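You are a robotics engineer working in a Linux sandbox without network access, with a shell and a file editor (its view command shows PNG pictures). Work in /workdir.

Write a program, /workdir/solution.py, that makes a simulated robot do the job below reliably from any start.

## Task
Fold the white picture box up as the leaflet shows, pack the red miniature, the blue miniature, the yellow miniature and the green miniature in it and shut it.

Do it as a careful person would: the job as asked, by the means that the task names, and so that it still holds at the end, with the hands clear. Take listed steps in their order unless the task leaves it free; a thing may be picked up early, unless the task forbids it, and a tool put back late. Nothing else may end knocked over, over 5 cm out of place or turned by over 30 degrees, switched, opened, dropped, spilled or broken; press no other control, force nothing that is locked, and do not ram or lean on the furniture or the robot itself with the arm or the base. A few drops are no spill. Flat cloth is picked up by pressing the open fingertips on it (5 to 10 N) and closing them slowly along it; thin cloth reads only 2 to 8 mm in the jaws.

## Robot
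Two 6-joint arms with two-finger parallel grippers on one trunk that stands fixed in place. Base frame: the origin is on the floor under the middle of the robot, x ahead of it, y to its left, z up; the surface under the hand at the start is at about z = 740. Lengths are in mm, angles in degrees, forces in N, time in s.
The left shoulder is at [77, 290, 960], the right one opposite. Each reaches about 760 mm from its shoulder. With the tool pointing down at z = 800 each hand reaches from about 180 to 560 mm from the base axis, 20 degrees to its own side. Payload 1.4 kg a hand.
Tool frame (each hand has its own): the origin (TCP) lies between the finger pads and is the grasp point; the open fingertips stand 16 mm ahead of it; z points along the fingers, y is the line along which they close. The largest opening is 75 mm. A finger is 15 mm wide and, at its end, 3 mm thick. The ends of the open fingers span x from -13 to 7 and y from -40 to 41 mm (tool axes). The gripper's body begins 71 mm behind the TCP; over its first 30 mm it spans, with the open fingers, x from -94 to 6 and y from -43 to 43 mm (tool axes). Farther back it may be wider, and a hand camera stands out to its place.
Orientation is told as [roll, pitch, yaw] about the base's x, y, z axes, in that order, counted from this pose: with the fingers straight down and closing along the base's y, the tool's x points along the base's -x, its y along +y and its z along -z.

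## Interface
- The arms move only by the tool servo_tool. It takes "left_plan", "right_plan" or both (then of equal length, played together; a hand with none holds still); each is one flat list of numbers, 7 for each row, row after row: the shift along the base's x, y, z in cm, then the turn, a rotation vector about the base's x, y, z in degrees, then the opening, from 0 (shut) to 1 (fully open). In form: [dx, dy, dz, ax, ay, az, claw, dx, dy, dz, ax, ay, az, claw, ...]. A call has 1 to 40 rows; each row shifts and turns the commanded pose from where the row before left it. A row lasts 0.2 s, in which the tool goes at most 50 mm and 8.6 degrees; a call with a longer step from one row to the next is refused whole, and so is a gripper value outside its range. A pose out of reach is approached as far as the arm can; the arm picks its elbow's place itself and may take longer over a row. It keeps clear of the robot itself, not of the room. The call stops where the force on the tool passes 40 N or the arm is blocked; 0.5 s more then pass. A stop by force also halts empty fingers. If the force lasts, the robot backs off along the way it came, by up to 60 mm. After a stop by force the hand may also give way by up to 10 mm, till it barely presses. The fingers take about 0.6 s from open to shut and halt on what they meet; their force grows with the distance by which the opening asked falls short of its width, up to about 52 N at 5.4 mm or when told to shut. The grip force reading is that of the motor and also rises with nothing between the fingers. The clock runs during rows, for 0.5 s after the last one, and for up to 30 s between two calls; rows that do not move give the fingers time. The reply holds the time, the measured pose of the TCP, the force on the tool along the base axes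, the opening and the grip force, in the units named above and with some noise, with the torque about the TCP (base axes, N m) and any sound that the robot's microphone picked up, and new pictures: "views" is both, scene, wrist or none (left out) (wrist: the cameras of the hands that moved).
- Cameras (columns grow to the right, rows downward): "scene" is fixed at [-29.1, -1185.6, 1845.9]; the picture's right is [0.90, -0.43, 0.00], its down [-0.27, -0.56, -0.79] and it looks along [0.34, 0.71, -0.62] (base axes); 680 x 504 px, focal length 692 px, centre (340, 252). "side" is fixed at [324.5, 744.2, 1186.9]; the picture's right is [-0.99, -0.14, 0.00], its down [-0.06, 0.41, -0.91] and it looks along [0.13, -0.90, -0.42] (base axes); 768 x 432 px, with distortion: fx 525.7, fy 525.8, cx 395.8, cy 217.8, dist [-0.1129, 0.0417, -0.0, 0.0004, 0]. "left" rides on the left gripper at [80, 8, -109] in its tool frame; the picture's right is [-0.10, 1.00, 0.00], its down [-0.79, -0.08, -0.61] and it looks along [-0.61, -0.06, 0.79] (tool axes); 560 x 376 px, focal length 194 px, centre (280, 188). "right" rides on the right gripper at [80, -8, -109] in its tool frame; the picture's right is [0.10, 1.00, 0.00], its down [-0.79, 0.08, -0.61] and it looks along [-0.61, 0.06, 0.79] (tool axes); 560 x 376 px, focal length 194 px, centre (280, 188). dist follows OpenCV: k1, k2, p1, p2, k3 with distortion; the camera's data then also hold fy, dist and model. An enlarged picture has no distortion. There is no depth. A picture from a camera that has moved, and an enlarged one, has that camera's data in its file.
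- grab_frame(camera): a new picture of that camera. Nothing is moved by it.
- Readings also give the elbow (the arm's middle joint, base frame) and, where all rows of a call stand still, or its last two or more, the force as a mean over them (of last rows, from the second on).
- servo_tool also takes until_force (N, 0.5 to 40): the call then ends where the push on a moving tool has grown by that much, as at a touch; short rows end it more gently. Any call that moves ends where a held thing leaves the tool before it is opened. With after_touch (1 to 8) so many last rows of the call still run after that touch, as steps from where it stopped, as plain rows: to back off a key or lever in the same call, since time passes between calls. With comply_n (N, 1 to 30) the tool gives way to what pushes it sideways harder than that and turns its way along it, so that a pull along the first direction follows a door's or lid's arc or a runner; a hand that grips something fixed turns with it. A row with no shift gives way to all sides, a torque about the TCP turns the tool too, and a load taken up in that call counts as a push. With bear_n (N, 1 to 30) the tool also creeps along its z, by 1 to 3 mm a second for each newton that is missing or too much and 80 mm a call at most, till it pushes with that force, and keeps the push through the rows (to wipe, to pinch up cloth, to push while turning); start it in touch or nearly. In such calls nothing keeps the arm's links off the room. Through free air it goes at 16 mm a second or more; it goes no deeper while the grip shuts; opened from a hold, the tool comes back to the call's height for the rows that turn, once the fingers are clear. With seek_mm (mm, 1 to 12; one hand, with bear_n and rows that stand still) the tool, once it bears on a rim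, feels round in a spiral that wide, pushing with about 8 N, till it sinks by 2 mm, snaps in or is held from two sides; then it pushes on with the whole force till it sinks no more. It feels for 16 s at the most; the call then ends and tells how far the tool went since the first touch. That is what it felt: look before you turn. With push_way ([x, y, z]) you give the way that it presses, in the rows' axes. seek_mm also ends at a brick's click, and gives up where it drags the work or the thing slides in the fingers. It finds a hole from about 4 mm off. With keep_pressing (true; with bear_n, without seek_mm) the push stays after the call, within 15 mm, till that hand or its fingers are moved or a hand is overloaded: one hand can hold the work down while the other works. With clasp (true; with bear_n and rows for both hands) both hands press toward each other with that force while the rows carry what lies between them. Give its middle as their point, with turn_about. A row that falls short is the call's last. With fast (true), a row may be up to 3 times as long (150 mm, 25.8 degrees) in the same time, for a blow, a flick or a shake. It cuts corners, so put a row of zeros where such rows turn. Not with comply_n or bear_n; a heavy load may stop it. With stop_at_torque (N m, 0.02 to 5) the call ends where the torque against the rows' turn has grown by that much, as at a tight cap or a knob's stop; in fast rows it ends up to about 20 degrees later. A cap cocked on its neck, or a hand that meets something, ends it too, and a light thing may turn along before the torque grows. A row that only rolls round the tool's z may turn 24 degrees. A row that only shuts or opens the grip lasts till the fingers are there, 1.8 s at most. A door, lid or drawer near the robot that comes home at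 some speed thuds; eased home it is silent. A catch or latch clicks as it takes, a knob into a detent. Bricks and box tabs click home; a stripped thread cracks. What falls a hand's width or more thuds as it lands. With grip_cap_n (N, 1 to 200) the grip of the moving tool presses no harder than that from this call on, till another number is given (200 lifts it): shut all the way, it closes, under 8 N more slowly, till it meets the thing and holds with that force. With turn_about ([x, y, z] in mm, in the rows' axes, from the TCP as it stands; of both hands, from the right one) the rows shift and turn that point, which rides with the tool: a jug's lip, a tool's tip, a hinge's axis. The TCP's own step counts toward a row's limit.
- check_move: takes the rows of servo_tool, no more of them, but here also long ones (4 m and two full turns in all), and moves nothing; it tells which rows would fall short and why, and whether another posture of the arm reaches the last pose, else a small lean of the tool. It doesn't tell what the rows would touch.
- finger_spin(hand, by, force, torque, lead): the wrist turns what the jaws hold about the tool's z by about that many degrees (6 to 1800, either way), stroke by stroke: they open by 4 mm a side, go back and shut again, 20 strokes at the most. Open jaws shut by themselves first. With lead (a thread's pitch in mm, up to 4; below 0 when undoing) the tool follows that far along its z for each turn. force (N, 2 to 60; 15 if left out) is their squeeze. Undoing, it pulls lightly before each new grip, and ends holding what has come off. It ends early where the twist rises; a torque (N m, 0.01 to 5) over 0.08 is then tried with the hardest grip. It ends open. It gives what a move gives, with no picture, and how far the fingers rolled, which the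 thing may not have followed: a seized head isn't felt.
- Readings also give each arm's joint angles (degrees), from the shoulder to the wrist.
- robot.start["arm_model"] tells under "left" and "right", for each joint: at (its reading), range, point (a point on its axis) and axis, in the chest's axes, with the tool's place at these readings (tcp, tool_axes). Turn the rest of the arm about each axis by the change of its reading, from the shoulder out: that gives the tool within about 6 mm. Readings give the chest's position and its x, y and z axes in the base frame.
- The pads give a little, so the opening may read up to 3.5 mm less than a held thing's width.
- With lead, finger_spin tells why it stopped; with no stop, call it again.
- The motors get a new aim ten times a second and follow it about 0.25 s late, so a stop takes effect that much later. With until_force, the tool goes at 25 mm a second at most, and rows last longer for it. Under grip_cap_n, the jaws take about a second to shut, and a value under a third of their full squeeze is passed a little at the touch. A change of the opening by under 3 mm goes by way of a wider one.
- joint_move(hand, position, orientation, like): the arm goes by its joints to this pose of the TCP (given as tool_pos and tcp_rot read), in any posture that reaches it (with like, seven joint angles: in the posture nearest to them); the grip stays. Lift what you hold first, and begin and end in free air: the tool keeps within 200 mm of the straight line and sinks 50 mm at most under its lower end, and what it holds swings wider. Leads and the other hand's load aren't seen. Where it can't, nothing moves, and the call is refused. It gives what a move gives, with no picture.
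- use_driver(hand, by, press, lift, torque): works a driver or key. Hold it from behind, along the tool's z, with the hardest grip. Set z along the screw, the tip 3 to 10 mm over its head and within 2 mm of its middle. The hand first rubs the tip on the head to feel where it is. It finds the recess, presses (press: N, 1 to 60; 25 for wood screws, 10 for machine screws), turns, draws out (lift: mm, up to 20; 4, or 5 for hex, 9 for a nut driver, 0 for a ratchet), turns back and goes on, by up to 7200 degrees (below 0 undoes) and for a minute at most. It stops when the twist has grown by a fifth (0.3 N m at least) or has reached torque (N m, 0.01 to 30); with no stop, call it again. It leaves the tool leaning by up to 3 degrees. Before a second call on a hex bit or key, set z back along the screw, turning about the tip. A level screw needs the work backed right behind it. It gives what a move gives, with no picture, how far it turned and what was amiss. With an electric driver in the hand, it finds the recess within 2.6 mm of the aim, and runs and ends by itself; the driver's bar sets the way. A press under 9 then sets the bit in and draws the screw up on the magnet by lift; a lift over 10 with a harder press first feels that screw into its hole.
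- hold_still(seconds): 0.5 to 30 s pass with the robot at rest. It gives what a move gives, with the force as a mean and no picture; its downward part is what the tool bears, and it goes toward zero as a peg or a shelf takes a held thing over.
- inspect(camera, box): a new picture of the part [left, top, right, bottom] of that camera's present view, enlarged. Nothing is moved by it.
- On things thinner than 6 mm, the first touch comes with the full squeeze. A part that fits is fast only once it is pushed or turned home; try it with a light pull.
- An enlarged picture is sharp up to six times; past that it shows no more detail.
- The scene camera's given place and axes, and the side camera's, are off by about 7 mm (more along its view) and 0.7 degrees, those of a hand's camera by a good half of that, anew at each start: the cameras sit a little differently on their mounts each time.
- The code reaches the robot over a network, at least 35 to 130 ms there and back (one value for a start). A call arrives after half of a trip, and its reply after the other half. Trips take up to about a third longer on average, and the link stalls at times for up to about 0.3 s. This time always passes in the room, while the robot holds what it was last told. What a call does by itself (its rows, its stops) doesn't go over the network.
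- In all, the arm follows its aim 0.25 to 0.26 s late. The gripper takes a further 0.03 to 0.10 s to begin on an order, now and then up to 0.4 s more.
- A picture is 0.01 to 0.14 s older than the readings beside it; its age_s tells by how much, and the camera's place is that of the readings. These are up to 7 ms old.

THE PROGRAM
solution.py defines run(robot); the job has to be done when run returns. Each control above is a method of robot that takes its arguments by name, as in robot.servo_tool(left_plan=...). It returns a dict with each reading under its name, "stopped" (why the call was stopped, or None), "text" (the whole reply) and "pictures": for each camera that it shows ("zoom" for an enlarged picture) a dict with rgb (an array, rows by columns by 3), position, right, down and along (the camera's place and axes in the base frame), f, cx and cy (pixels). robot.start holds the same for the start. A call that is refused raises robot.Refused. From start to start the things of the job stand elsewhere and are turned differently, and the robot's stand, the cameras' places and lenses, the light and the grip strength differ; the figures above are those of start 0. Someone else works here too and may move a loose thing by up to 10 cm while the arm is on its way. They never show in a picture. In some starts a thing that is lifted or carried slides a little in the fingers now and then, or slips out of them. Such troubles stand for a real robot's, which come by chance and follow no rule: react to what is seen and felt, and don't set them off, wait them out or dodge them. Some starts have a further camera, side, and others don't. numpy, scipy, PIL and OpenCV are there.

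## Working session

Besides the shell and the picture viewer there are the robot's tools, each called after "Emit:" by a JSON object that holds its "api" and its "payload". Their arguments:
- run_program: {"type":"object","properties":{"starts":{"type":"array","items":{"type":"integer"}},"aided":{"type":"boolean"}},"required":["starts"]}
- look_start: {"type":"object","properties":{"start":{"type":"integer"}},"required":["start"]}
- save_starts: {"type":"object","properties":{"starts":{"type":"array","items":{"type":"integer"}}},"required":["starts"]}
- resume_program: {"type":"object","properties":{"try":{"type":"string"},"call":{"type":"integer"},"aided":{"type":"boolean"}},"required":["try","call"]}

Start 0 reads:
time: 0.0
left_tool_pos: [306.7, 126.7, 953.1]
left_tcp_rot: [-0.1, 0.4, -0.2]
left_force: [0.0, 1.0, -0.2]
left_wrist_torque: [0.01, -0.01, -0.04]
left_opening: 75.0
left_grasp_force: 0.0
left_joint angles: [30.7, 15.0, 0.0, 93.7, 71.5, 89.7, 30.5]
left_elbow: [135.8, 255.0, 1215.0]
right_tool_pos: [255.3, -93.9, 1006.8]
right_tcp_rot: [0.5, 0.1, 0.1]
right_force: [0.6, 0.3, -0.4]
right_wrist_torque: [0.03, -0.01, -0.02]
right_opening: 75.0
right_grasp_force: 0.0
right_joint angles: [40.5, 9.6, 0.0, 88.1, 82.1, 89.6, 40.4]
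right_elbow: [109.0, -257.7, 1220.0]
chest position: [-0.0, -0.2, 960.0]
chest axes: [[1.0, -0.0004, 0.0], [0.0004, 1.0, 0.0], [0.0, 0.0, 1.0]]
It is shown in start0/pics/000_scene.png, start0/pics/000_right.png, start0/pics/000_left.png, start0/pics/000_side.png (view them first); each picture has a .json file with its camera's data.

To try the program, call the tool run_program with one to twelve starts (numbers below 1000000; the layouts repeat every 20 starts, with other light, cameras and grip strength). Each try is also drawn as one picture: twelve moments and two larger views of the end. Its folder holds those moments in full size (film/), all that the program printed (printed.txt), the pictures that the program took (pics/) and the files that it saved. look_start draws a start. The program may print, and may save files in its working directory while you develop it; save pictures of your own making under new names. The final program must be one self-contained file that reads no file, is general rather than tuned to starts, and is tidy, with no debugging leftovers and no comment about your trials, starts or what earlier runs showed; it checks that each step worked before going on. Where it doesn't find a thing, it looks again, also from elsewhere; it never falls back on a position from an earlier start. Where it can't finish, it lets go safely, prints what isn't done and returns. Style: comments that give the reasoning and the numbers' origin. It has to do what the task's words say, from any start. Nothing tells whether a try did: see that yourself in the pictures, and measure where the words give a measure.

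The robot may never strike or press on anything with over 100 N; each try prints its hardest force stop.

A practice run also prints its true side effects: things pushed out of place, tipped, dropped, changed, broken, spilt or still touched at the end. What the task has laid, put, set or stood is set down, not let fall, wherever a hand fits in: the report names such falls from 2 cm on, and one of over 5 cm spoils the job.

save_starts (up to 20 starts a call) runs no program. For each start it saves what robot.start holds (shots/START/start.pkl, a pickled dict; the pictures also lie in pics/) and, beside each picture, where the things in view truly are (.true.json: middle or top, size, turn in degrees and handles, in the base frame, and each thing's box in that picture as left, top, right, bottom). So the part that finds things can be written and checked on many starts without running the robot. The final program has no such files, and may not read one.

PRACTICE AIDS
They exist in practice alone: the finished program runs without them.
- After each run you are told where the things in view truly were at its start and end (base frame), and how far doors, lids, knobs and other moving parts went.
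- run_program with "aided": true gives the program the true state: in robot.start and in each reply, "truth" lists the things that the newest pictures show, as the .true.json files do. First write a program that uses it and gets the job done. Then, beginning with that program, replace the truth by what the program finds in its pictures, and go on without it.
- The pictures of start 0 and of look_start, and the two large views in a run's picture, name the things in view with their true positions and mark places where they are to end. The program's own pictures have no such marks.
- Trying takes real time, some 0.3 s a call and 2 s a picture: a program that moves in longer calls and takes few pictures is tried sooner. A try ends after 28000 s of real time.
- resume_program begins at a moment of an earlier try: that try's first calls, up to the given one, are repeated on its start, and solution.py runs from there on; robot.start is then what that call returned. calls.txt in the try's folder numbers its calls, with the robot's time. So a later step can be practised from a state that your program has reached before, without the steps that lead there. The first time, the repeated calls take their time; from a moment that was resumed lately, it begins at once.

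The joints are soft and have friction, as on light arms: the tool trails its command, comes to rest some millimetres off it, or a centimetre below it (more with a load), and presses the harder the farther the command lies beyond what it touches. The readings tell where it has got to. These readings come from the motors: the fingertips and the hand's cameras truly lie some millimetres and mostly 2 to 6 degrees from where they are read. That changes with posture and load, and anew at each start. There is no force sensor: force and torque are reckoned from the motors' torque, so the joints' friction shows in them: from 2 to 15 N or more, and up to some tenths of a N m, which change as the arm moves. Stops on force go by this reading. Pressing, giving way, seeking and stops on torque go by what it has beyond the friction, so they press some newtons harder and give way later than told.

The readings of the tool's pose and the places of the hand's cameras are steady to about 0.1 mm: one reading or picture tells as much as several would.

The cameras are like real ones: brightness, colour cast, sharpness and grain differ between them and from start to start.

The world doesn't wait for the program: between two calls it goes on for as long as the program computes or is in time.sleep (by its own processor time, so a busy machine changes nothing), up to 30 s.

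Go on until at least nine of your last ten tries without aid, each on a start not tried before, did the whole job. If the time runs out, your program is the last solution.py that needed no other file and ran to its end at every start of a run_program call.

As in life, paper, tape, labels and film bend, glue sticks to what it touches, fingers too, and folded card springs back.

```bash
cd /workdir; ls -laR . | head -50; for f in start0/pics/*.json; do echo $f; cat $f; echo; done; nproc; free -g
```

```text
.:
total 16
drwxr-xr-x  4 agent agent 4096 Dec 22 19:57 .
drwxr-xr-x 22 root  root  4096 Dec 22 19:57 ..
drwxr-xr-x  2 agent agent 4096 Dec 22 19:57 pics
drwxr-xr-x  3 agent agent 4096 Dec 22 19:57 start0

./pics:
total 8
drwxr-xr-x 2 agent agent 4096 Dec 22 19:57 .
drwxr-xr-x 4 agent agent 4096 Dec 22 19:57 ..

./start0:
total 12
drwxr-xr-x 3 agent agent 4096 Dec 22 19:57 .
drwxr-xr-x 4 agent agent 4096 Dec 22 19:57 ..
drwxr-xr-x 2 agent agent 4096 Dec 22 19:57 pics

./start0/pics:
total 1576
drwxr-xr-x 2 agent agent   4096 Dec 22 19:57 .
drwxr-xr-x 3 agent agent   4096 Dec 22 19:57 ..
-rw-r--r-- 1 agent agent    197 Jan  1  1970 000_left.json
-rw-r--r-- 1 agent agent 332947 Jan  1  1970 000_left.png
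-rw-r--r-- 1 agent agent    196 Jan  1  1970 000_right.json
-rw-r--r-- 1 agent agent 305322 Jan  1  1970 000_right.png
-rw-r--r-- 1 agent agent    197 Jan  1  1970 000_scene.json
-rw-r--r-- 1 agent agent 481092 Jan  1  1970 000_scene.png
-rw-r--r-- 1 agent agent    270 Jan  1  1970 000_side.json
-rw-r--r-- 1 agent agent 459705 Jan  1  1970 000_side.png
start0/pics/000_left.json
{"position": [227.7, 134.8, 1062.6], "right": [0.1011, 0.9949, -0.003], "down": [0.7904, -0.0785, 0.6075], "along": [0.6042, -0.0638, -0.7942], "f": 193.7, "cx": 280.0, "cy": 188.0, "age_s": 0.045}
start0/pics/000_right.json
{"position": [174.8, -102.7, 1116.0], "right": [-0.0986, 0.9951, 0.008], "down": [0.7871, 0.0731, 0.6125], "along": [0.6089, 0.0668, -0.7904], "f": 193.7, "cx": 280.0, "cy": 188.0, "age_s": 0.051}
start0/pics/000_scene.json
{"position": [-29.1, -1185.6, 1845.9], "right": [0.9024, -0.4308, 0.0], "down": [-0.2665, -0.5583, -0.7857], "along": [0.3385, 0.709, -0.6187], "f": 692.4, "cx": 340.0, "cy": 252.0, "age_s": 0.054}
start0/pics/000_side.json
{"position": [324.5, 744.2, 1186.9], "right": [-0.99, -0.1413, 0.0], "down": [-0.0592, 0.4147, -0.908], "along": [0.1283, -0.8989, -0.4189], "f": 525.7, "cx": 395.8, "cy": 217.8, "fy": 525.8, "dist": [-0.1129, 0.0417, -0.0, 0.0004, 0], "model": "radial", "age_s": 0.047}
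2
               total        used        free      shared  buff/cache   available
Mem:               3           0           3           0           0           3
Swap:              0           0           0
```

View /workdir/start0/pics/000_scene.png

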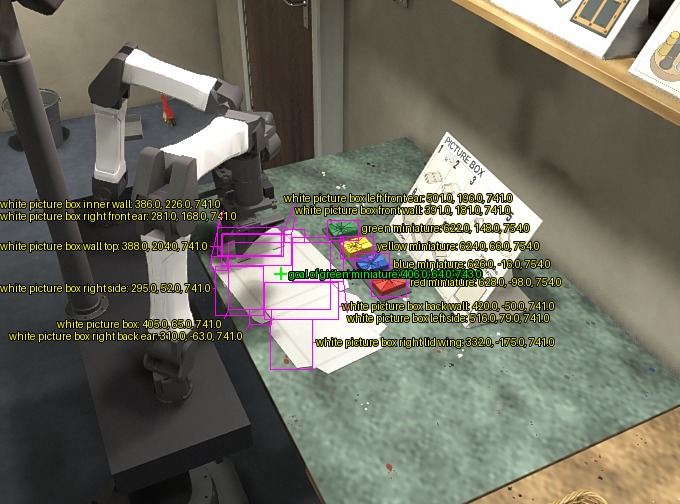

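View /workdir/start0/pics/000_right.png

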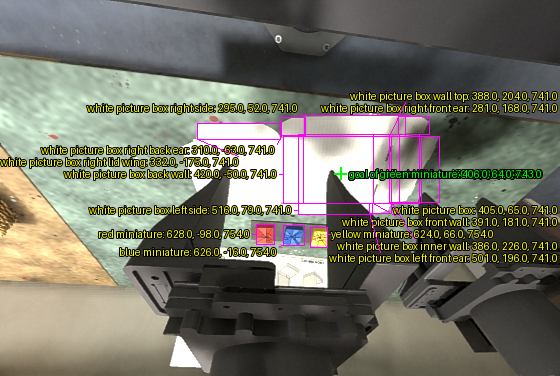

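View /workdir/start0/pics/000_left.png

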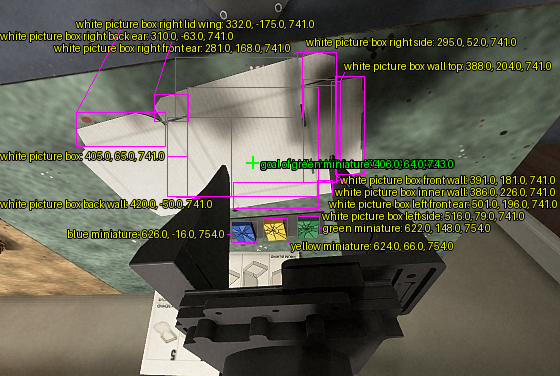

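View /workdir/start0/pics/000_side.png

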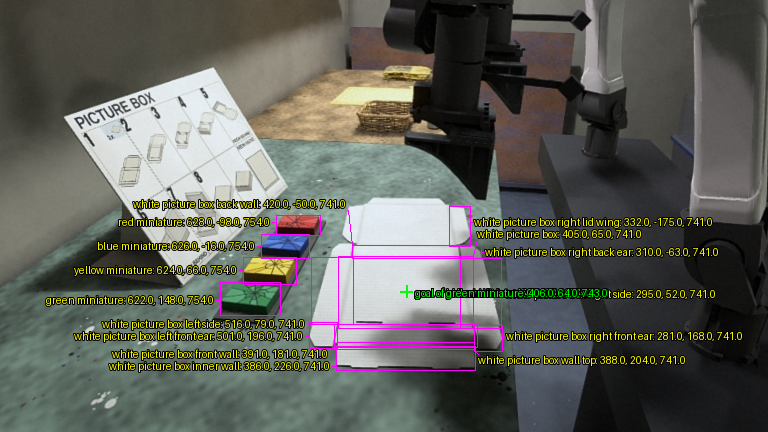

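Emit:
{"api": "save_starts", "payload": {"starts": [0,1,2,3,4,5,6,7,8,9,10,11,12,13,14,15,16,17,18,19]}}

```text
shots/0: start.pkl, pics/000_scene.true.json, pics/000_right.true.json, pics/000_left.true.json, pics/000_side.true.json
shots/1: start.pkl, pics/000_scene.true.json, pics/000_right.true.json, pics/000_left.true.json, pics/000_side.true.json
shots/2: start.pkl, pics/000_scene.true.json, pics/000_right.true.json, pics/000_left.true.json, pics/000_side.true.json
shots/3: start.pkl, pics/000_scene.true.json, pics/000_right.true.json, pics/000_left.true.json, pics/000_side.true.json
shots/4: start.pkl, pics/000_scene.true.json, pics/000_right.true.json, pics/000_left.true.json, pics/000_side.true.json
shots/5: start.pkl, pics/000_scene.true.json, pics/000_right.true.json, pics/000_left.true.json, pics/000_side.true.json
shots/6: start.pkl, pics/000_scene.true.json, pics/000_right.true.json, pics/000_left.true.json, pics/000_side.true.json
shots/7: start.pkl, pics/000_scene.true.json, pics/000_right.true.json, pics/000_left.true.json, pics/000_side.true.json
shots/8: start.pkl, pics/000_scene.true.json, pics/000_right.true.json, pics/000_left.true.json, pics/000_side.true.json
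shots/9: start.pkl, pics/000_scene.true.json, pics/000_right.true.json, pics/000_left.true.json, pics/000_side.true.json
shots/10: start.pkl, pics/000_scene.true.json, pics/000_right.true.json, pics/000_left.true.json, pics/000_side.true.json
shots/11: start.pkl, pics/000_scene.true.json, pics/000_right.true.json, pics/000_left.true.json, pics/000_side.true.json
shots/12: start.pkl, pics/000_scene.true.json, pics/000_right.true.json, pics/000_left.true.json, pics/000_side.true.json
shots/13: start.pkl, pics/000_scene.true.json, pics/000_right.true.json, pics/000_left.true.json, pics/000_side.true.json
shots/14: start.pkl, pics/000_scene.true.json, pics/000_right.true.json, pics/000_left.true.json, pics/000_side.true.json
shots/15: start.pkl, pics/000_scene.true.json, pics/000_right.true.json, pics/000_left.true.json, pics/000_side.true.json
shots/16: start.pkl, pics/000_scene.true.json, pics/000_right.true.json, pics/000_left.true.json, pics/000_side.true.json
shots/17: start.pkl, pics/000_scene.true.json, pics/000_right.true.json, pics/000_left.true.json, pics/000_side.true.json
shots/18: start.pkl, pics/000_scene.true.json, pics/000_right.true.json, pics/000_left.true.json, pics/000_side.true.json
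shots/19: start.pkl, pics/000_scene.true.json, pics/000_right.true.json, pics/000_left.true.json, pics/000_side.true.json
```

```bash
cd /workdir; ls shots/0 shots/0/pics; cat shots/0/pics/000_scene.true.json; echo; python3 -c "
import pickle
d=pickle.load(open('shots/0/start.pkl','rb'))
for k,v in d.items():
    if k=='pictures':
        for c,p in v.items(): print(c,{a:(b if a!='rgb' else b.shape) for a,b in p.items()})
    else: print(k,':',v)
"; python3 -V; python3 -c "import cv2,scipy,numpy;print(cv2.__version__,scipy.__version__,numpy.__version__)"; pip list 2>/dev/null
```

```text
shots/0:
pics
start.pkl

shots/0/pics:
000_left.json
000_left.png
000_left.true.json
000_right.json
000_right.png
000_right.true.json
000_scene.json
000_scene.png
000_scene.true.json
000_side.json
000_side.png
000_side.true.json
{"time_s": 0.0, "things": [{"name": "white picture box", "centre": [405.0, 65.0, 741.0], "size": [183.0, 193.0, 3.0], "yaw": -173.0, "tilt": 0, "foot_top_z": [740.0, 743.0], "box": [228, 242, 330, 309]}, {"name": "red miniature", "centre": [628.0, -98.0, 754.0], "size": [50.0, 70.0, 16.0], "yaw": 94.0, "tilt": 0, "foot_top_z": [746.0, 762.0], "box": [371, 271, 406, 296]}, {"name": "white picture box inside", "top": [406.0, 64.0, 743.0], "size": [156.0, 156.0], "yaw": -173.0}, {"name": "blue miniature", "centre": [626.0, -16.0, 754.0], "size": [50.0, 70.0, 16.0], "yaw": 89.0, "tilt": 0, "foot_top_z": [746.0, 762.0], "box": [355, 253, 389, 276]}, {"name": "yellow miniature", "centre": [624.0, 66.0, 754.0], "size": [50.0, 70.0, 16.0], "yaw": 92.0, "tilt": 0, "foot_top_z": [746.0, 762.0], "box": [340, 236, 373, 258]}, {"name": "green miniature", "centre": [622.0, 148.0, 754.0], "size": [50.0, 70.0, 16.0], "yaw": 88.0, "tilt": 0, "foot_top_z": [746.0, 762.0], "box":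 [327, 220, 358, 240]}, {"name": "white picture box right front ear", "centre": [281.0, 168.0, 741.0], "handles": [[283.0, 187.0, 741.0]], "moves": "turns", "axis": [0.99, 0.12, 0.0], "pivot": [283.0, 144.0, 741.0], "now": 0.0, "shut_open": [90.0, 0.0], "box": [211, 256, 227, 270]}, {"name": "white picture box right side", "centre": [295.0, 52.0, 741.0], "moves": "turns", "axis": [-0.12, 0.99, 0.0], "pivot": [315.0, 54.0, 741.0], "now": 0.0, "shut_open": [90.0, 0.0], "box": [215, 266, 263, 315]}, {"name": "white picture box front wall", "centre": [391.0, 181.0, 741.0], "moves": "turns", "axis": [0.99, 0.12, 0.0], "pivot": [394.0, 161.0, 741.0], "now": -0.0, "shut_open": [90.0, 0.0], "box": [221, 234, 291, 265]}, {"name": "white picture box wall top", "centre": [388.0, 204.0, 741.0], "moves": "turns", "axis": [0.99, 0.12, 0.0], "pivot": [389.0, 200.0, 741.0], "now": 0.0, "shut_open": [90.0, 0.0], "box": [222, 233, 283, 256]}, {"name": "white picture box inner wall", "centre": [386.0, 226.0, 741.0], "handles": [[384.0, 237.0, 741.0]], "moves": "turns", "axis": [0.99, 0.12, 0.0], "pivot": [388.0, 207.0, 741.0], "now": 0.0, "shut_open": [90.0, 0.0], "box": [217, 227, 281, 255]}, {"name": "white picture box right back ear", "centre": [310.0, -63.0, 741.0], "handles": [[316.0, -78.0, 741.0]], "moves": "turns", "axis": [-0.99, -0.12, 0.0], "pivot": [306.0, -41.0, 741.0], "now": 0.0, "shut_open": [90.0, 0.0], "box": [249, 309, 271, 324]}, {"name": "white picture box right lid wing", "centre": [332.0, -175.0, 741.0], "handles": [[325.0, -184.0, 741.0]], "moves": "turns", "axis": [-0.12, 0.99, 0.0], "pivot": [347.0, -171.0, 741.0], "now": 0.0, "shut_open": [90.0, 0.0], "box": [270, 319, 312, 369]}, {"name": "white picture box back wall", "centre": [420.0, -50.0, 741.0], "moves": "turns",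 "axis": [-0.99, -0.12, 0.0], "pivot": [417.0, -30.0, 741.0], "now": -0.0, "shut_open": [90.0, 0.0], "box": [264, 282, 338, 319]}, {"name": "white picture box left front ear", "centre": [501.0, 196.0, 741.0], "handles": [[491.0, 213.0, 741.0]], "moves": "turns", "axis": [0.99, 0.12, 0.0], "pivot": [505.0, 172.0, 741.0], "now": 0.0, "shut_open": [90.0, 0.0], "box": [284, 229, 304, 242]}, {"name": "white picture box left side", "centre": [516.0, 79.0, 741.0], "moves": "turns", "axis": [0.12, -0.99, 0.0], "pivot": [496.0, 77.0, 741.0], "now": 0.0, "shut_open": [90.0, 0.0], "box": [292, 237, 343, 281]}]}
stopped : None
text : time: 0.0
left_tool_pos: [306.7, 126.7, 953.1]
left_tcp_rot: [-0.1, 0.4, -0.2]
left_force: [0.0, 1.0, -0.2]
left_wrist_torque: [0.01, -0.01, -0.04]
left_opening: 75.0
left_grasp_force: 0.0
left_joint angles: [30.7, 15.0, 0.0, 93.7, 71.5, 89.7, 30.5]
left_elbow: [135.8, 255.0, 1215.0]
right_tool_pos: [255.3, -93.9, 1006.8]
right_tcp_rot: [0.5, 0.1, 0.1]
right_force: [0.6, 0.3, -0.4]
right_wrist_torque: [0.03, -0.01, -0.02]
right_opening: 75.0
right_grasp_force: 0.0
right_joint angles: [40.5, 9.6, 0.0, 88.1, 82.1, 89.6, 40.4]
right_elbow: [109.0, -257.7, 1220.0]
chest position: [-0.0, -0.2, 960.0]
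chest axes: [[1.0, -0.0004, 0.0], [0.0004, 1.0, 0.0], [0.0, 0.0, 1.0]]
time : 0.0
left_tool_pos : [306.7, 126.7, 953.1]
left_tcp_rot : [-0.1, 0.4, -0.2]
left_force : [0.0, 1.0, -0.2]
left_wrist_torque : [0.01, -0.01, -0.04]
left_opening : 75.0
left_grasp_force : 0.0
left_joint angles : [30.7, 15.0, 0.0, 93.7, 71.5, 89.7, 30.5]
left_elbow : [135.8, 255.0, 1215.0]
right_tool_pos : [255.3, -93.9, 1006.8]
right_tcp_rot : [0.5, 0.1, 0.1]
right_force : [0.6, 0.3, -0.4]
right_wrist_torque : [0.03, -0.01, -0.02]
right_opening : 75.0
right_grasp_force : 0.0
right_joint angles : [40.5, 9.6, 0.0, 88.1, 82.1, 89.6, 40.4]
right_elbow : [109.0, -257.7, 1220.0]
chest position : [-0.0, -0.2, 960.0]
chest axes : [[1.0, -0.0004, 0.0], [0.0004, 1.0, 0.0], [0.0, 0.0, 1.0]]
scene {'position': array([  -29.1, -1185.6,  1845.9]), 'right': array([ 0.9024, -0.4308,  0.    ]), 'down': array([-0.2665, -0.5583, -0.7857]), 'along': array([ 0.3385,  0.709 , -0.6187]), 'f': 692.4, 'cx': 340.0, 'cy': 252.0, 'age_s': 0.054, 'rgb': (504, 680, 3)}
right {'position': array([ 174.8, -102.7, 1116. ]), 'right': array([-0.0986,  0.9951,  0.008 ]), 'down': array([0.7871, 0.0731, 0.6125]), 'along': array([ 0.6089,  0.0668, -0.7904]), 'f': 193.7, 'cx': 280.0, 'cy': 188.0, 'age_s': 0.051, 'rgb': (376, 560, 3)}
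left {'position': array([ 227.7,  134.8, 1062.6]), 'right': array([ 0.1011,  0.9949, -0.003 ]), 'down': array([ 0.7904, -0.0785,  0.6075]), 'along': array([ 0.6042, -0.0638, -0.7942]), 'f': 193.7, 'cx': 280.0, 'cy': 188.0, 'age_s': 0.045, 'rgb': (376, 560, 3)}
side {'position': array([ 324.5,  744.2, 1186.9]), 'right': array([-0.99  , -0.1413,  0.    ]), 'down': array([-0.0592,  0.4147, -0.908 ]), 'along': array([ 0.1283, -0.8989, -0.4189]), 'f': 525.7, 'cx': 395.8, 'cy': 217.8, 'fy': 525.8, 'dist': array([-0.1129,  0.0417, -0.    ,  0.0004,  0.    ]), 'model': 'radial', 'age_s': 0.047, 'rgb': (432, 768, 3)}
arm_model : {'left': {'at': [30.66, 14.99, 0.0, 93.75, 71.53, 89.71, 30.5], 'range': [[-148.0, 173.0], [-88.0, 118.0], [0.0, 0.0], [2.0, 175.0], [-88.0, 88.0], [2.0, 178.0], [-118.0, 118.0]], 'point': [[60.0, 300.0, -40.9], [77.2, 289.8, 0.0], [77.2, 289.8, 0.0], [135.9, 255.0, 255.0], [352.1, 126.8, 233.2], [385.8, 106.9, 159.0], [351.6, 126.9, 123.9]], 'axis': [[0.0, 0.0, -1.0], [0.51, 0.8602, 0.0], [0.0, 0.0, 0.0], [0.51, 0.8602, 0.0], [0.51, 0.8602, 0.0], [0.8602, -0.51, -0.0045], [0.0064, 0.002, 1.0]], 'slides': [False, False, False, False, False, False, False], 'tcp': [306.7, 126.8, -6.9], 'tool_axes': [[-1.0, 0.0028, 0.0064], [0.0028, 1.0, -0.002], [-0.0064, -0.002, -1.0]]}, 'right': {'at': [40.53, 9.62, 0.0, 88.06, 82.05, 89.6, 40.41], 'range': [[-148.0, 173.0], [-88.0, 118.0], [0.0, 0.0], [2.0, 175.0], [-88.0, 88.0], [2.0, 178.0], [-118.0, 118.0]], 'point': [[60.0, -300.0, -40.9], [75.2, -287.0, 0.0], [75.2, -287.0, 0.0], [108.7, -258.3, 260.3], [299.3, -95.3, 287.0], [329.6, -69.4, 213.2], [299.6, -94.8, 177.7]], 'axis': [[0.0, 0.0, 1.0], [-0.6499, 0.7601, 0.0], [0.0, 0.0, 0.0], [-0.6499, 0.7601, 0.0], [-0.6499, 0.7601, 0.0], [-0.7601, -0.6499, -0.0047], [-0.001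, 0.0083, -1.0]], 'slides': [False, False, False, False, False, False, False], 'tcp': [255.5, -93.8, 46.8], 'tool_axes': [[-1.0, -0.0021, 0.0009], [-0.0021, 1.0, 0.0083], [-0.001, 0.0083, -1.0]]}}
Python 3.13.15
4.12.0 1.16.1 2.3.5
```

```bash
cd /workdir; python3 -c "
import json,pickle
import numpy as np
for s in range(20):
    th={}
    for c in ['scene','left','right','side']:
        try:
            for t in json.load(open(f'shots/{s}/pics/000_{c}.true.json'))['things']: th[t['name']]=t
        except Exception as e: print(e)
    d=pickle.load(open(f'shots/{s}/start.pkl','rb'))
    b=th['white picture box']
    print(s,b['centre'],b['size'],b['yaw'],th['white picture box inside']['size'], d['left_tool_pos'],d['right_tool_pos'],d['chest position'])
    print('    ',[(n[:3],t['centre'],t['size'],t['yaw']) for n,t in th.items() if 'mini' in n])
    print('    ',[n for n in th if 'mini' not in n and 'box' not in n], len(th), {c:(np.round(p['position']).tolist(),p['f']) for c,p in d['pictures'].items() if c in('scene','side')})
"
python3 -c "
from PIL import Image
for c in ['scene','side']:
  for k in range(2):
    W,H=(680,504) if c=='scene' else (768,432)
    im=Image.new('RGB',(W*3,H*4))
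    for i in range(10):
        a=Image.open(f'/workdir/shots/{k*10+i}/pics/000_{c}.png'); im.paste(a,((i%3)*W,(i//3)*H))
    im.save(f'/tmp/m_{c}{k}.png')
"
```

```text
0 [405.0, 65.0, 741.0] [183.0, 193.0, 3.0] -173.0 [156.0, 156.0] [306.7, 126.7, 953.1] [255.3, -93.9, 1006.8] [-0.0, -0.2, 960.0]
     [('red', [628.0, -98.0, 754.0], [50.0, 70.0, 16.0], 94.0), ('blu', [626.0, -16.0, 754.0], [50.0, 70.0, 16.0], 89.0), ('yel', [624.0, 66.0, 754.0], [50.0, 70.0, 16.0], 92.0), ('gre', [622.0, 148.0, 754.0], [50.0, 70.0, 16.0], 88.0)]
     [] 16 {'scene': ([-29.0, -1186.0, 1846.0], 692.4), 'side': ([324.0, 744.0, 1187.0], 525.7)}
1 [299.0, 62.0, 741.0] [183.0, 193.0, 3.0] -162.0 [156.0, 156.0] [303.6, 139.5, 1008.8] [320.2, -85.8, 953.5] [-0.1, 0.2, 960.2]
     [('red', [534.0, 132.0, 754.0], [50.0, 70.0, 16.0], -86.0), ('blu', [535.0, 50.0, 754.0], [50.0, 70.0, 16.0], -91.0), ('yel', [537.0, -32.0, 754.0], [50.0, 70.0, 16.0], -88.0), ('gre', [538.0, -114.0, 754.0], [50.0, 70.0, 16.0], -92.0)]
     [] 16 {'scene': ([148.0, 617.0, 1388.0], 692.4), 'side': ([42.0, -709.0, 1212.0], 503.8)}
2 [371.0, 78.0, 741.0] [183.0, 193.0, 3.0] -165.0 [156.0, 156.0] [318.8, 365.8, 976.4] [271.8, -12.5, 974.2] [-0.0, 0.1, 959.9]
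     [('red', [573.0, 170.0, 754.0], [50.0, 70.0, 16.0], 97.0), ('blu', [567.0, 252.0, 754.0], [50.0, 70.0, 16.0], 92.0), ('yel', [561.0, 334.0, 754.0], [50.0, 70.0, 16.0], 95.0), ('gre', [555.0, 415.0, 754.0], [50.0, 70.0, 16.0], 91.0)]
     [] 16 {'scene': ([631.0, 564.0, 1617.0], 552.7), 'side': ([41.0, 870.0, 1118.0], 542.2)}
3 [338.0, -65.0, 741.0] [183.0, 193.0, 3.0] -155.0 [156.0, 156.0] [305.7, 132.6, 1008.1] [310.0, -114.8, 980.6] [0.1, 0.0, 960.0]
     [('red', [576.0, -104.0, 754.0], [50.0, 70.0, 16.0], 94.0), ('blu', [574.0, -22.0, 754.0], [50.0, 70.0, 16.0], 89.0), ('yel', [572.0, 60.0, 754.0], [50.0, 70.0, 16.0], 92.0), ('gre', [570.0, 142.0, 754.0], [50.0, 70.0, 16.0], 88.0)]
     [] 16 {'scene': ([184.0, -732.0, 1479.0], 567.3), 'side': ([132.0, 623.0, 1242.0], 542.2)}
4 [328.0, 4.0, 741.0] [183.0, 193.0, 3.0] 170.0 [156.0, 156.0] [349.8, 183.5, 953.4] [314.1, -108.9, 953.3] [-0.1, -0.1, 960.2]
     [('red', [573.0, -113.0, 754.0], [50.0, 70.0, 16.0], 85.0), ('blu', [585.0, -31.0, 754.0], [50.0, 70.0, 16.0], 80.0), ('yel', [596.0, 50.0, 754.0], [50.0, 70.0, 16.0], 83.0), ('gre', [607.0, 131.0, 754.0], [50.0, 70.0, 16.0], 79.0)]
     [] 16 {'scene': ([142.0, -686.0, 1436.0], 507.9), 'side': ([125.0, 706.0, 1047.0], 542.2)}
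5 [312.0, 2.0, 741.0] [183.0, 193.0, 3.0] -174.0 [156.0, 156.0] [316.5, 110.7, 953.1] [359.2, -222.3, 952.9] [-0.0, 0.0, 959.9]
     [('red', [540.0, 29.0, 754.0], [50.0, 70.0, 16.0], -92.0), ('blu', [533.0, -53.0, 754.0], [50.0, 70.0, 16.0], -97.0), ('yel', [526.0, -135.0, 754.0], [50.0, 70.0, 16.0], -94.0), ('gre', [519.0, -216.0, 754.0], [50.0, 70.0, 16.0], -98.0)]
     [] 16 {'scene': ([178.0, -1014.0, 1545.0], 692.4), 'side': ([-162.0, 916.0, 1096.0], 542.2)}
6 [389.0, -27.0, 741.0] [183.0, 193.0, 3.0] 176.0 [156.0, 156.0] [343.1, 198.7, 952.7] [260.9, -84.3, 995.1] [0.0, -0.0, 959.9]
     [('red', [576.0, 225.0, 754.0], [50.0, 70.0, 16.0], -88.0), ('blu', [575.0, 143.0, 754.0], [50.0, 70.0, 16.0], -93.0), ('yel', [573.0, 61.0, 754.0], [50.0, 70.0, 16.0], -90.0), ('gre', [572.0, -21.0, 754.0], [50.0, 70.0, 16.0], -94.0)]
     [] 16 {'scene': ([749.0, 342.0, 1577.0], 559.6), 'side': ([-41.0, -706.0, 1211.0], 468.5)}
7 [286.0, -27.0, 741.0] [183.0, 193.0, 3.0] 175.0 [156.0, 156.0] [300.2, 146.6, 1003.7] [315.0, -111.6, 953.1] [0.2, -0.0, 960.1]
     [('red', [535.0, -43.0, 754.0], [50.0, 70.0, 16.0], 85.0), ('blu', [546.0, 39.0, 754.0], [50.0, 70.0, 16.0], 80.0), ('yel', [557.0, 120.0, 754.0], [50.0, 70.0, 16.0], 83.0), ('gre', [568.0, 201.0, 754.0], [50.0, 70.0, 16.0], 79.0)]
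     [] 16 {'scene': ([106.0, -650.0, 1536.0], 495.0), 'side': ([-70.0, -1213.0, 1127.0], 542.2)}
8 [324.0, 77.0, 741.0] [183.0, 193.0, 3.0] 173.0 [156.0, 156.0] [356.1, 169.7, 953.2] [308.1, -125.7, 953.1] [-0.2, -0.1, 959.8]
     [('red', [538.0, 143.0, 754.0], [50.0, 70.0, 16.0], -87.0), ('blu', [538.0, 61.0, 754.0], [50.0, 70.0, 16.0], -92.0), ('yel', [538.0, -21.0, 754.0], [50.0, 70.0, 16.0], -89.0), ('gre', [538.0, -103.0, 754.0], [50.0, 70.0, 16.0], -93.0)]
     [] 16 {'scene': ([582.0, -560.0, 1461.0], 647.1), 'side': ([279.0, 729.0, 1241.0], 512.7)}
9 [303.0, 6.0, 741.0] [183.0, 193.0, 3.0] 178.0 [156.0, 156.0] [312.1, 117.2, 953.5] [258.2, -83.6, 1009.1] [-0.2, -0.0, 959.9]
     [('red', [537.0, 141.0, 754.0], [50.0, 70.0, 16.0], -91.0), ('blu', [532.0, 59.0, 754.0], [50.0, 70.0, 16.0], -96.0), ('yel', [526.0, -22.0, 754.0], [50.0, 70.0, 16.0], -93.0), ('gre', [521.0, -104.0, 754.0], [50.0, 70.0, 16.0], -97.0)]
     [] 16 {'scene': ([-11.0, -977.0, 1597.0], 692.4), 'side': ([-2.0, -1552.0, 1375.0], 542.2)}
10 [325.0, 48.0, 741.0] [183.0, 193.0, 3.0] -176.0 [156.0, 156.0] [305.9, 136.8, 952.7] [290.7, -163.9, 979.9] [0.0, 0.1, 959.9]
     [('red', [558.0, -174.0, 754.0], [50.0, 70.0, 16.0], 102.0), ('blu', [546.0, -93.0, 754.0], [50.0, 70.0, 16.0], 97.0), ('yel', [534.0, -12.0, 754.0], [50.0, 70.0, 16.0], 100.0), ('gre', [522.0, 69.0, 754.0], [50.0, 70.0, 16.0], 96.0)]
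     [] 16 {'scene': ([28.0, -649.0, 1290.0], 589.3), 'side': ([36.0, -1418.0, 1514.0], 542.2)}
11 [357.0, 63.0, 741.0] [183.0, 193.0, 3.0] -174.0 [156.0, 156.0] [344.9, 192.7, 953.6] [251.0, -103.8, 1011.5] [0.2, -0.0, 960.1]
     [('red', [579.0, 160.0, 754.0], [50.0, 70.0, 16.0], -89.0), ('blu', [576.0, 78.0, 754.0], [50.0, 70.0, 16.0], -94.0), ('yel', [574.0, -4.0, 754.0], [50.0, 70.0, 16.0], -91.0), ('gre', [571.0, -86.0, 754.0], [50.0, 70.0, 16.0], -95.0)]
     [] 16 {'scene': ([202.0, -1342.0, 1828.0], 692.4), 'side': ([164.0, -826.0, 1134.0], 542.2)}
12 [334.0, 0.0, 741.0] [183.0, 193.0, 3.0] 168.0 [156.0, 156.0] [317.1, 109.5, 953.2] [359.0, -162.5, 953.1] [0.1, -0.1, 960.3]
     [('red', [590.0, 104.0, 754.0], [50.0, 70.0, 16.0], -93.0), ('blu', [582.0, 22.0, 754.0], [50.0, 70.0, 16.0], -98.0), ('yel', [574.0, -59.0, 754.0], [50.0, 70.0, 16.0], -95.0), ('gre', [566.0, -141.0, 754.0], [50.0, 70.0, 16.0], -99.0)]
     [] 16 {'scene': ([402.0, -591.0, 1582.0], 545.5), 'side': ([384.0, -910.0, 1039.0], 542.2)}
13 [309.0, 164.0, 741.0] [183.0, 193.0, 3.0] 158.0 [156.0, 156.0] [254.5, 95.7, 1016.4] [358.9, -161.4, 953.6] [0.1, -0.1, 960.0]
     [('red', [543.0, 68.0, 754.0], [50.0, 70.0, 16.0], -90.0), ('blu', [538.0, -14.0, 754.0], [50.0, 70.0, 16.0], -95.0), ('yel', [534.0, -96.0, 754.0], [50.0, 70.0, 16.0], -92.0), ('gre', [529.0, -177.0, 754.0], [50.0, 70.0, 16.0], -96.0)]
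     ['drying board'] 16 {'scene': ([-36.0, 1070.0, 1494.0], 692.4), 'side': ([34.0, -681.0, 1159.0], 542.2)}
14 [307.0, -116.0, 741.0] [183.0, 193.0, 3.0] -166.0 [156.0, 156.0] [322.4, 80.0, 954.0] [286.7, -169.6, 1005.9] [0.1, 0.1, 960.1]
     [('red', [560.0, 106.0, 754.0], [50.0, 70.0, 16.0], -98.0), ('blu', [545.0, 25.0, 754.0], [50.0, 70.0, 16.0], -103.0), ('yel', [531.0, -56.0, 754.0], [50.0, 70.0, 16.0], -100.0), ('gre', [516.0, -136.0, 754.0], [50.0, 70.0, 16.0], -104.0)]
     [] 16 {'scene': ([71.0, -655.0, 1578.0], 568.0), 'side': ([173.0, 654.0, 1118.0], 542.2)}
15 [382.0, 222.0, 741.0] [183.0, 193.0, 3.0] 172.0 [156.0, 156.0] [350.0, 243.5, 952.8] [298.4, -399.8, 970.8] [-0.1, -0.0, 960.1]
     [('red', [568.0, 206.0, 754.0], [50.0, 70.0, 16.0], -82.0), ('blu', [575.0, 124.0, 754.0], [50.0, 70.0, 16.0], -87.0), ('yel', [582.0, 42.0, 754.0], [50.0, 70.0, 16.0], -84.0), ('gre', [589.0, -39.0, 754.0], [50.0, 70.0, 16.0], -88.0)]
     [] 16 {'scene': ([725.0, -556.0, 1537.0], 692.4), 'side': ([-176.0, 1065.0, 1173.0], 542.2)}
16 [449.0, 42.0, 741.0] [183.0, 193.0, 3.0] 175.0 [156.0, 156.0] [356.8, 168.3, 953.1] [356.0, -168.4, 953.3] [-0.0, -0.0, 959.9]
     [('red', [635.0, 53.0, 754.0], [50.0, 70.0, 16.0], -92.0), ('blu', [627.0, -29.0, 754.0], [50.0, 70.0, 16.0], -97.0), ('yel', [620.0, -110.0, 754.0], [50.0, 70.0, 16.0], -94.0), ('gre', [613.0, -192.0, 754.0], [50.0, 70.0, 16.0], -98.0)]
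     [] 16 {'scene': ([804.0, -695.0, 1790.0], 692.4), 'side': ([129.0, -694.0, 1207.0], 458.0)}
17 [396.0, 97.0, 741.0] [183.0, 193.0, 3.0] -178.0 [156.0, 156.0] [308.5, 124.3, 1006.3] [358.8, -162.9, 953.7] [0.1, 0.1, 959.9]
     [('red', [594.0, 114.0, 754.0], [50.0, 70.0, 16.0], -93.0), ('blu', [586.0, 32.0, 754.0], [50.0, 70.0, 16.0], -98.0), ('yel', [578.0, -49.0, 754.0], [50.0, 70.0, 16.0], -95.0), ('gre', [570.0, -131.0, 754.0], [50.0, 70.0, 16.0], -99.0)]
     [] 16 {'scene': ([76.0, 835.0, 1623.0], 692.4), 'side': ([82.0, -676.0, 1096.0], 499.8)}
18 [327.0, 167.0, 741.0] [183.0, 193.0, 3.0] -169.0 [156.0, 156.0] [293.6, 162.7, 979.8] [357.8, -165.4, 953.5] [0.1, -0.1, 960.0]
     [('red', [553.0, -229.0, 754.0], [50.0, 70.0, 16.0], 97.0), ('blu', [548.0, -147.0, 754.0], [50.0, 70.0, 16.0], 92.0), ('yel', [543.0, -65.0, 754.0], [50.0, 70.0, 16.0], 95.0), ('gre', [538.0, 17.0, 754.0], [50.0, 70.0, 16.0], 91.0)]
     [] 16 {'scene': ([84.0, 960.0, 1650.0], 692.4), 'side': ([59.0, -1080.0, 1170.0], 542.2)}
19 [312.0, 11.0, 741.0] [183.0, 193.0, 3.0] 155.0 [156.0, 156.0] [356.7, 169.4, 953.4] [256.1, -96.3, 1011.2] [-0.1, 0.0, 960.1]
     [('red', [558.0, 151.0, 754.0], [50.0, 70.0, 16.0], -93.0), ('blu', [549.0, 69.0, 754.0], [50.0, 70.0, 16.0], -98.0), ('yel', [541.0, -12.0, 754.0], [50.0, 70.0, 16.0], -95.0), ('gre', [532.0, -94.0, 754.0], [50.0, 70.0, 16.0], -99.0)]
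     [] 16 {'scene': ([148.0, -761.0, 1379.0], 625.0), 'side': ([117.0, 742.0, 1102.0], 542.2)}
```

View /tmp/m_scene0.png

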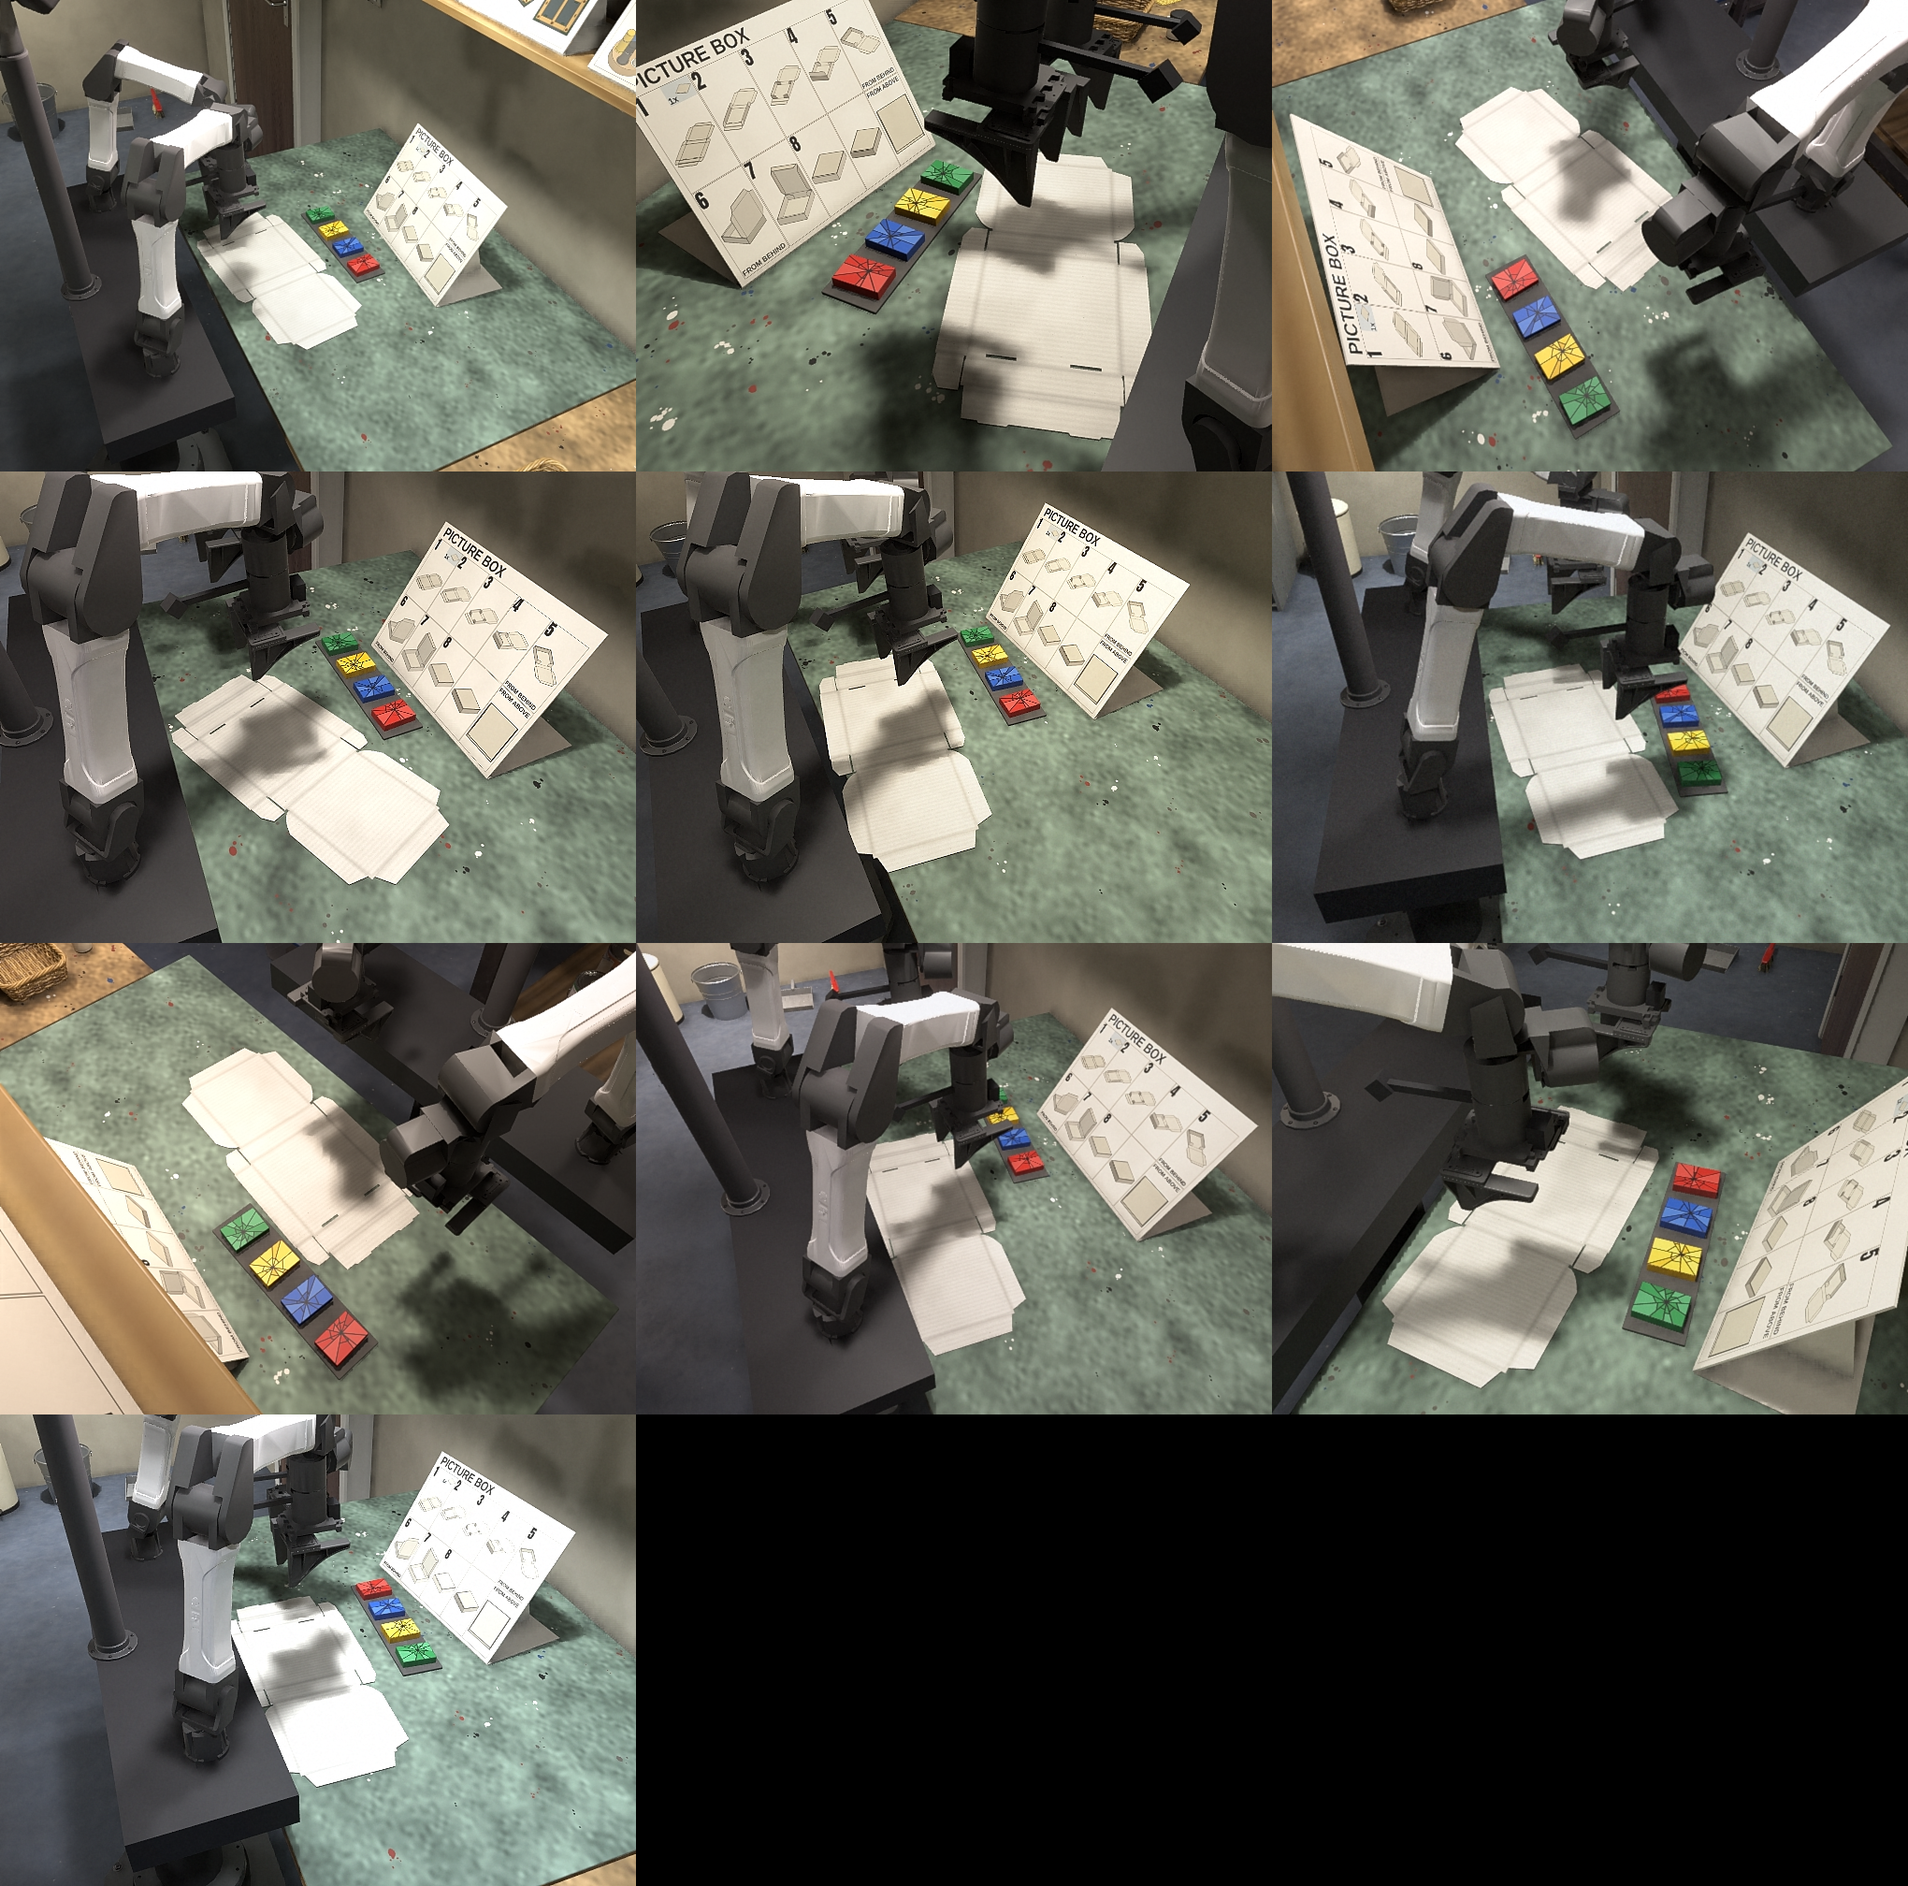

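```bash
cd /workdir; cat > solution.py <<'EOF'
import numpy as np
from PIL import Image
def run(robot):
    print([m for m in dir(robot) if not m.startswith('_')])
    k=0
    for box in [[0,30,160,190],[110,10,270,170],[190,0,350,160],[40,150,200,310],[150,90,330,250],[300,150,600,400],[300,330,600,500]]:
        r=robot.inspect(camera='scene',box=box)
        p=r['pictures']['zoom']
        print({a:(b if a!='rgb' else b.shape) for a,b in p.items()})
        Image.fromarray(p['rgb']).save(f'leaf{k}.png');k+=1
    print(r['text'])
    for t in r.get('truth',[]): print(t)
    print(robot.start['truth'])
EOF
```

```text
(no output)
```

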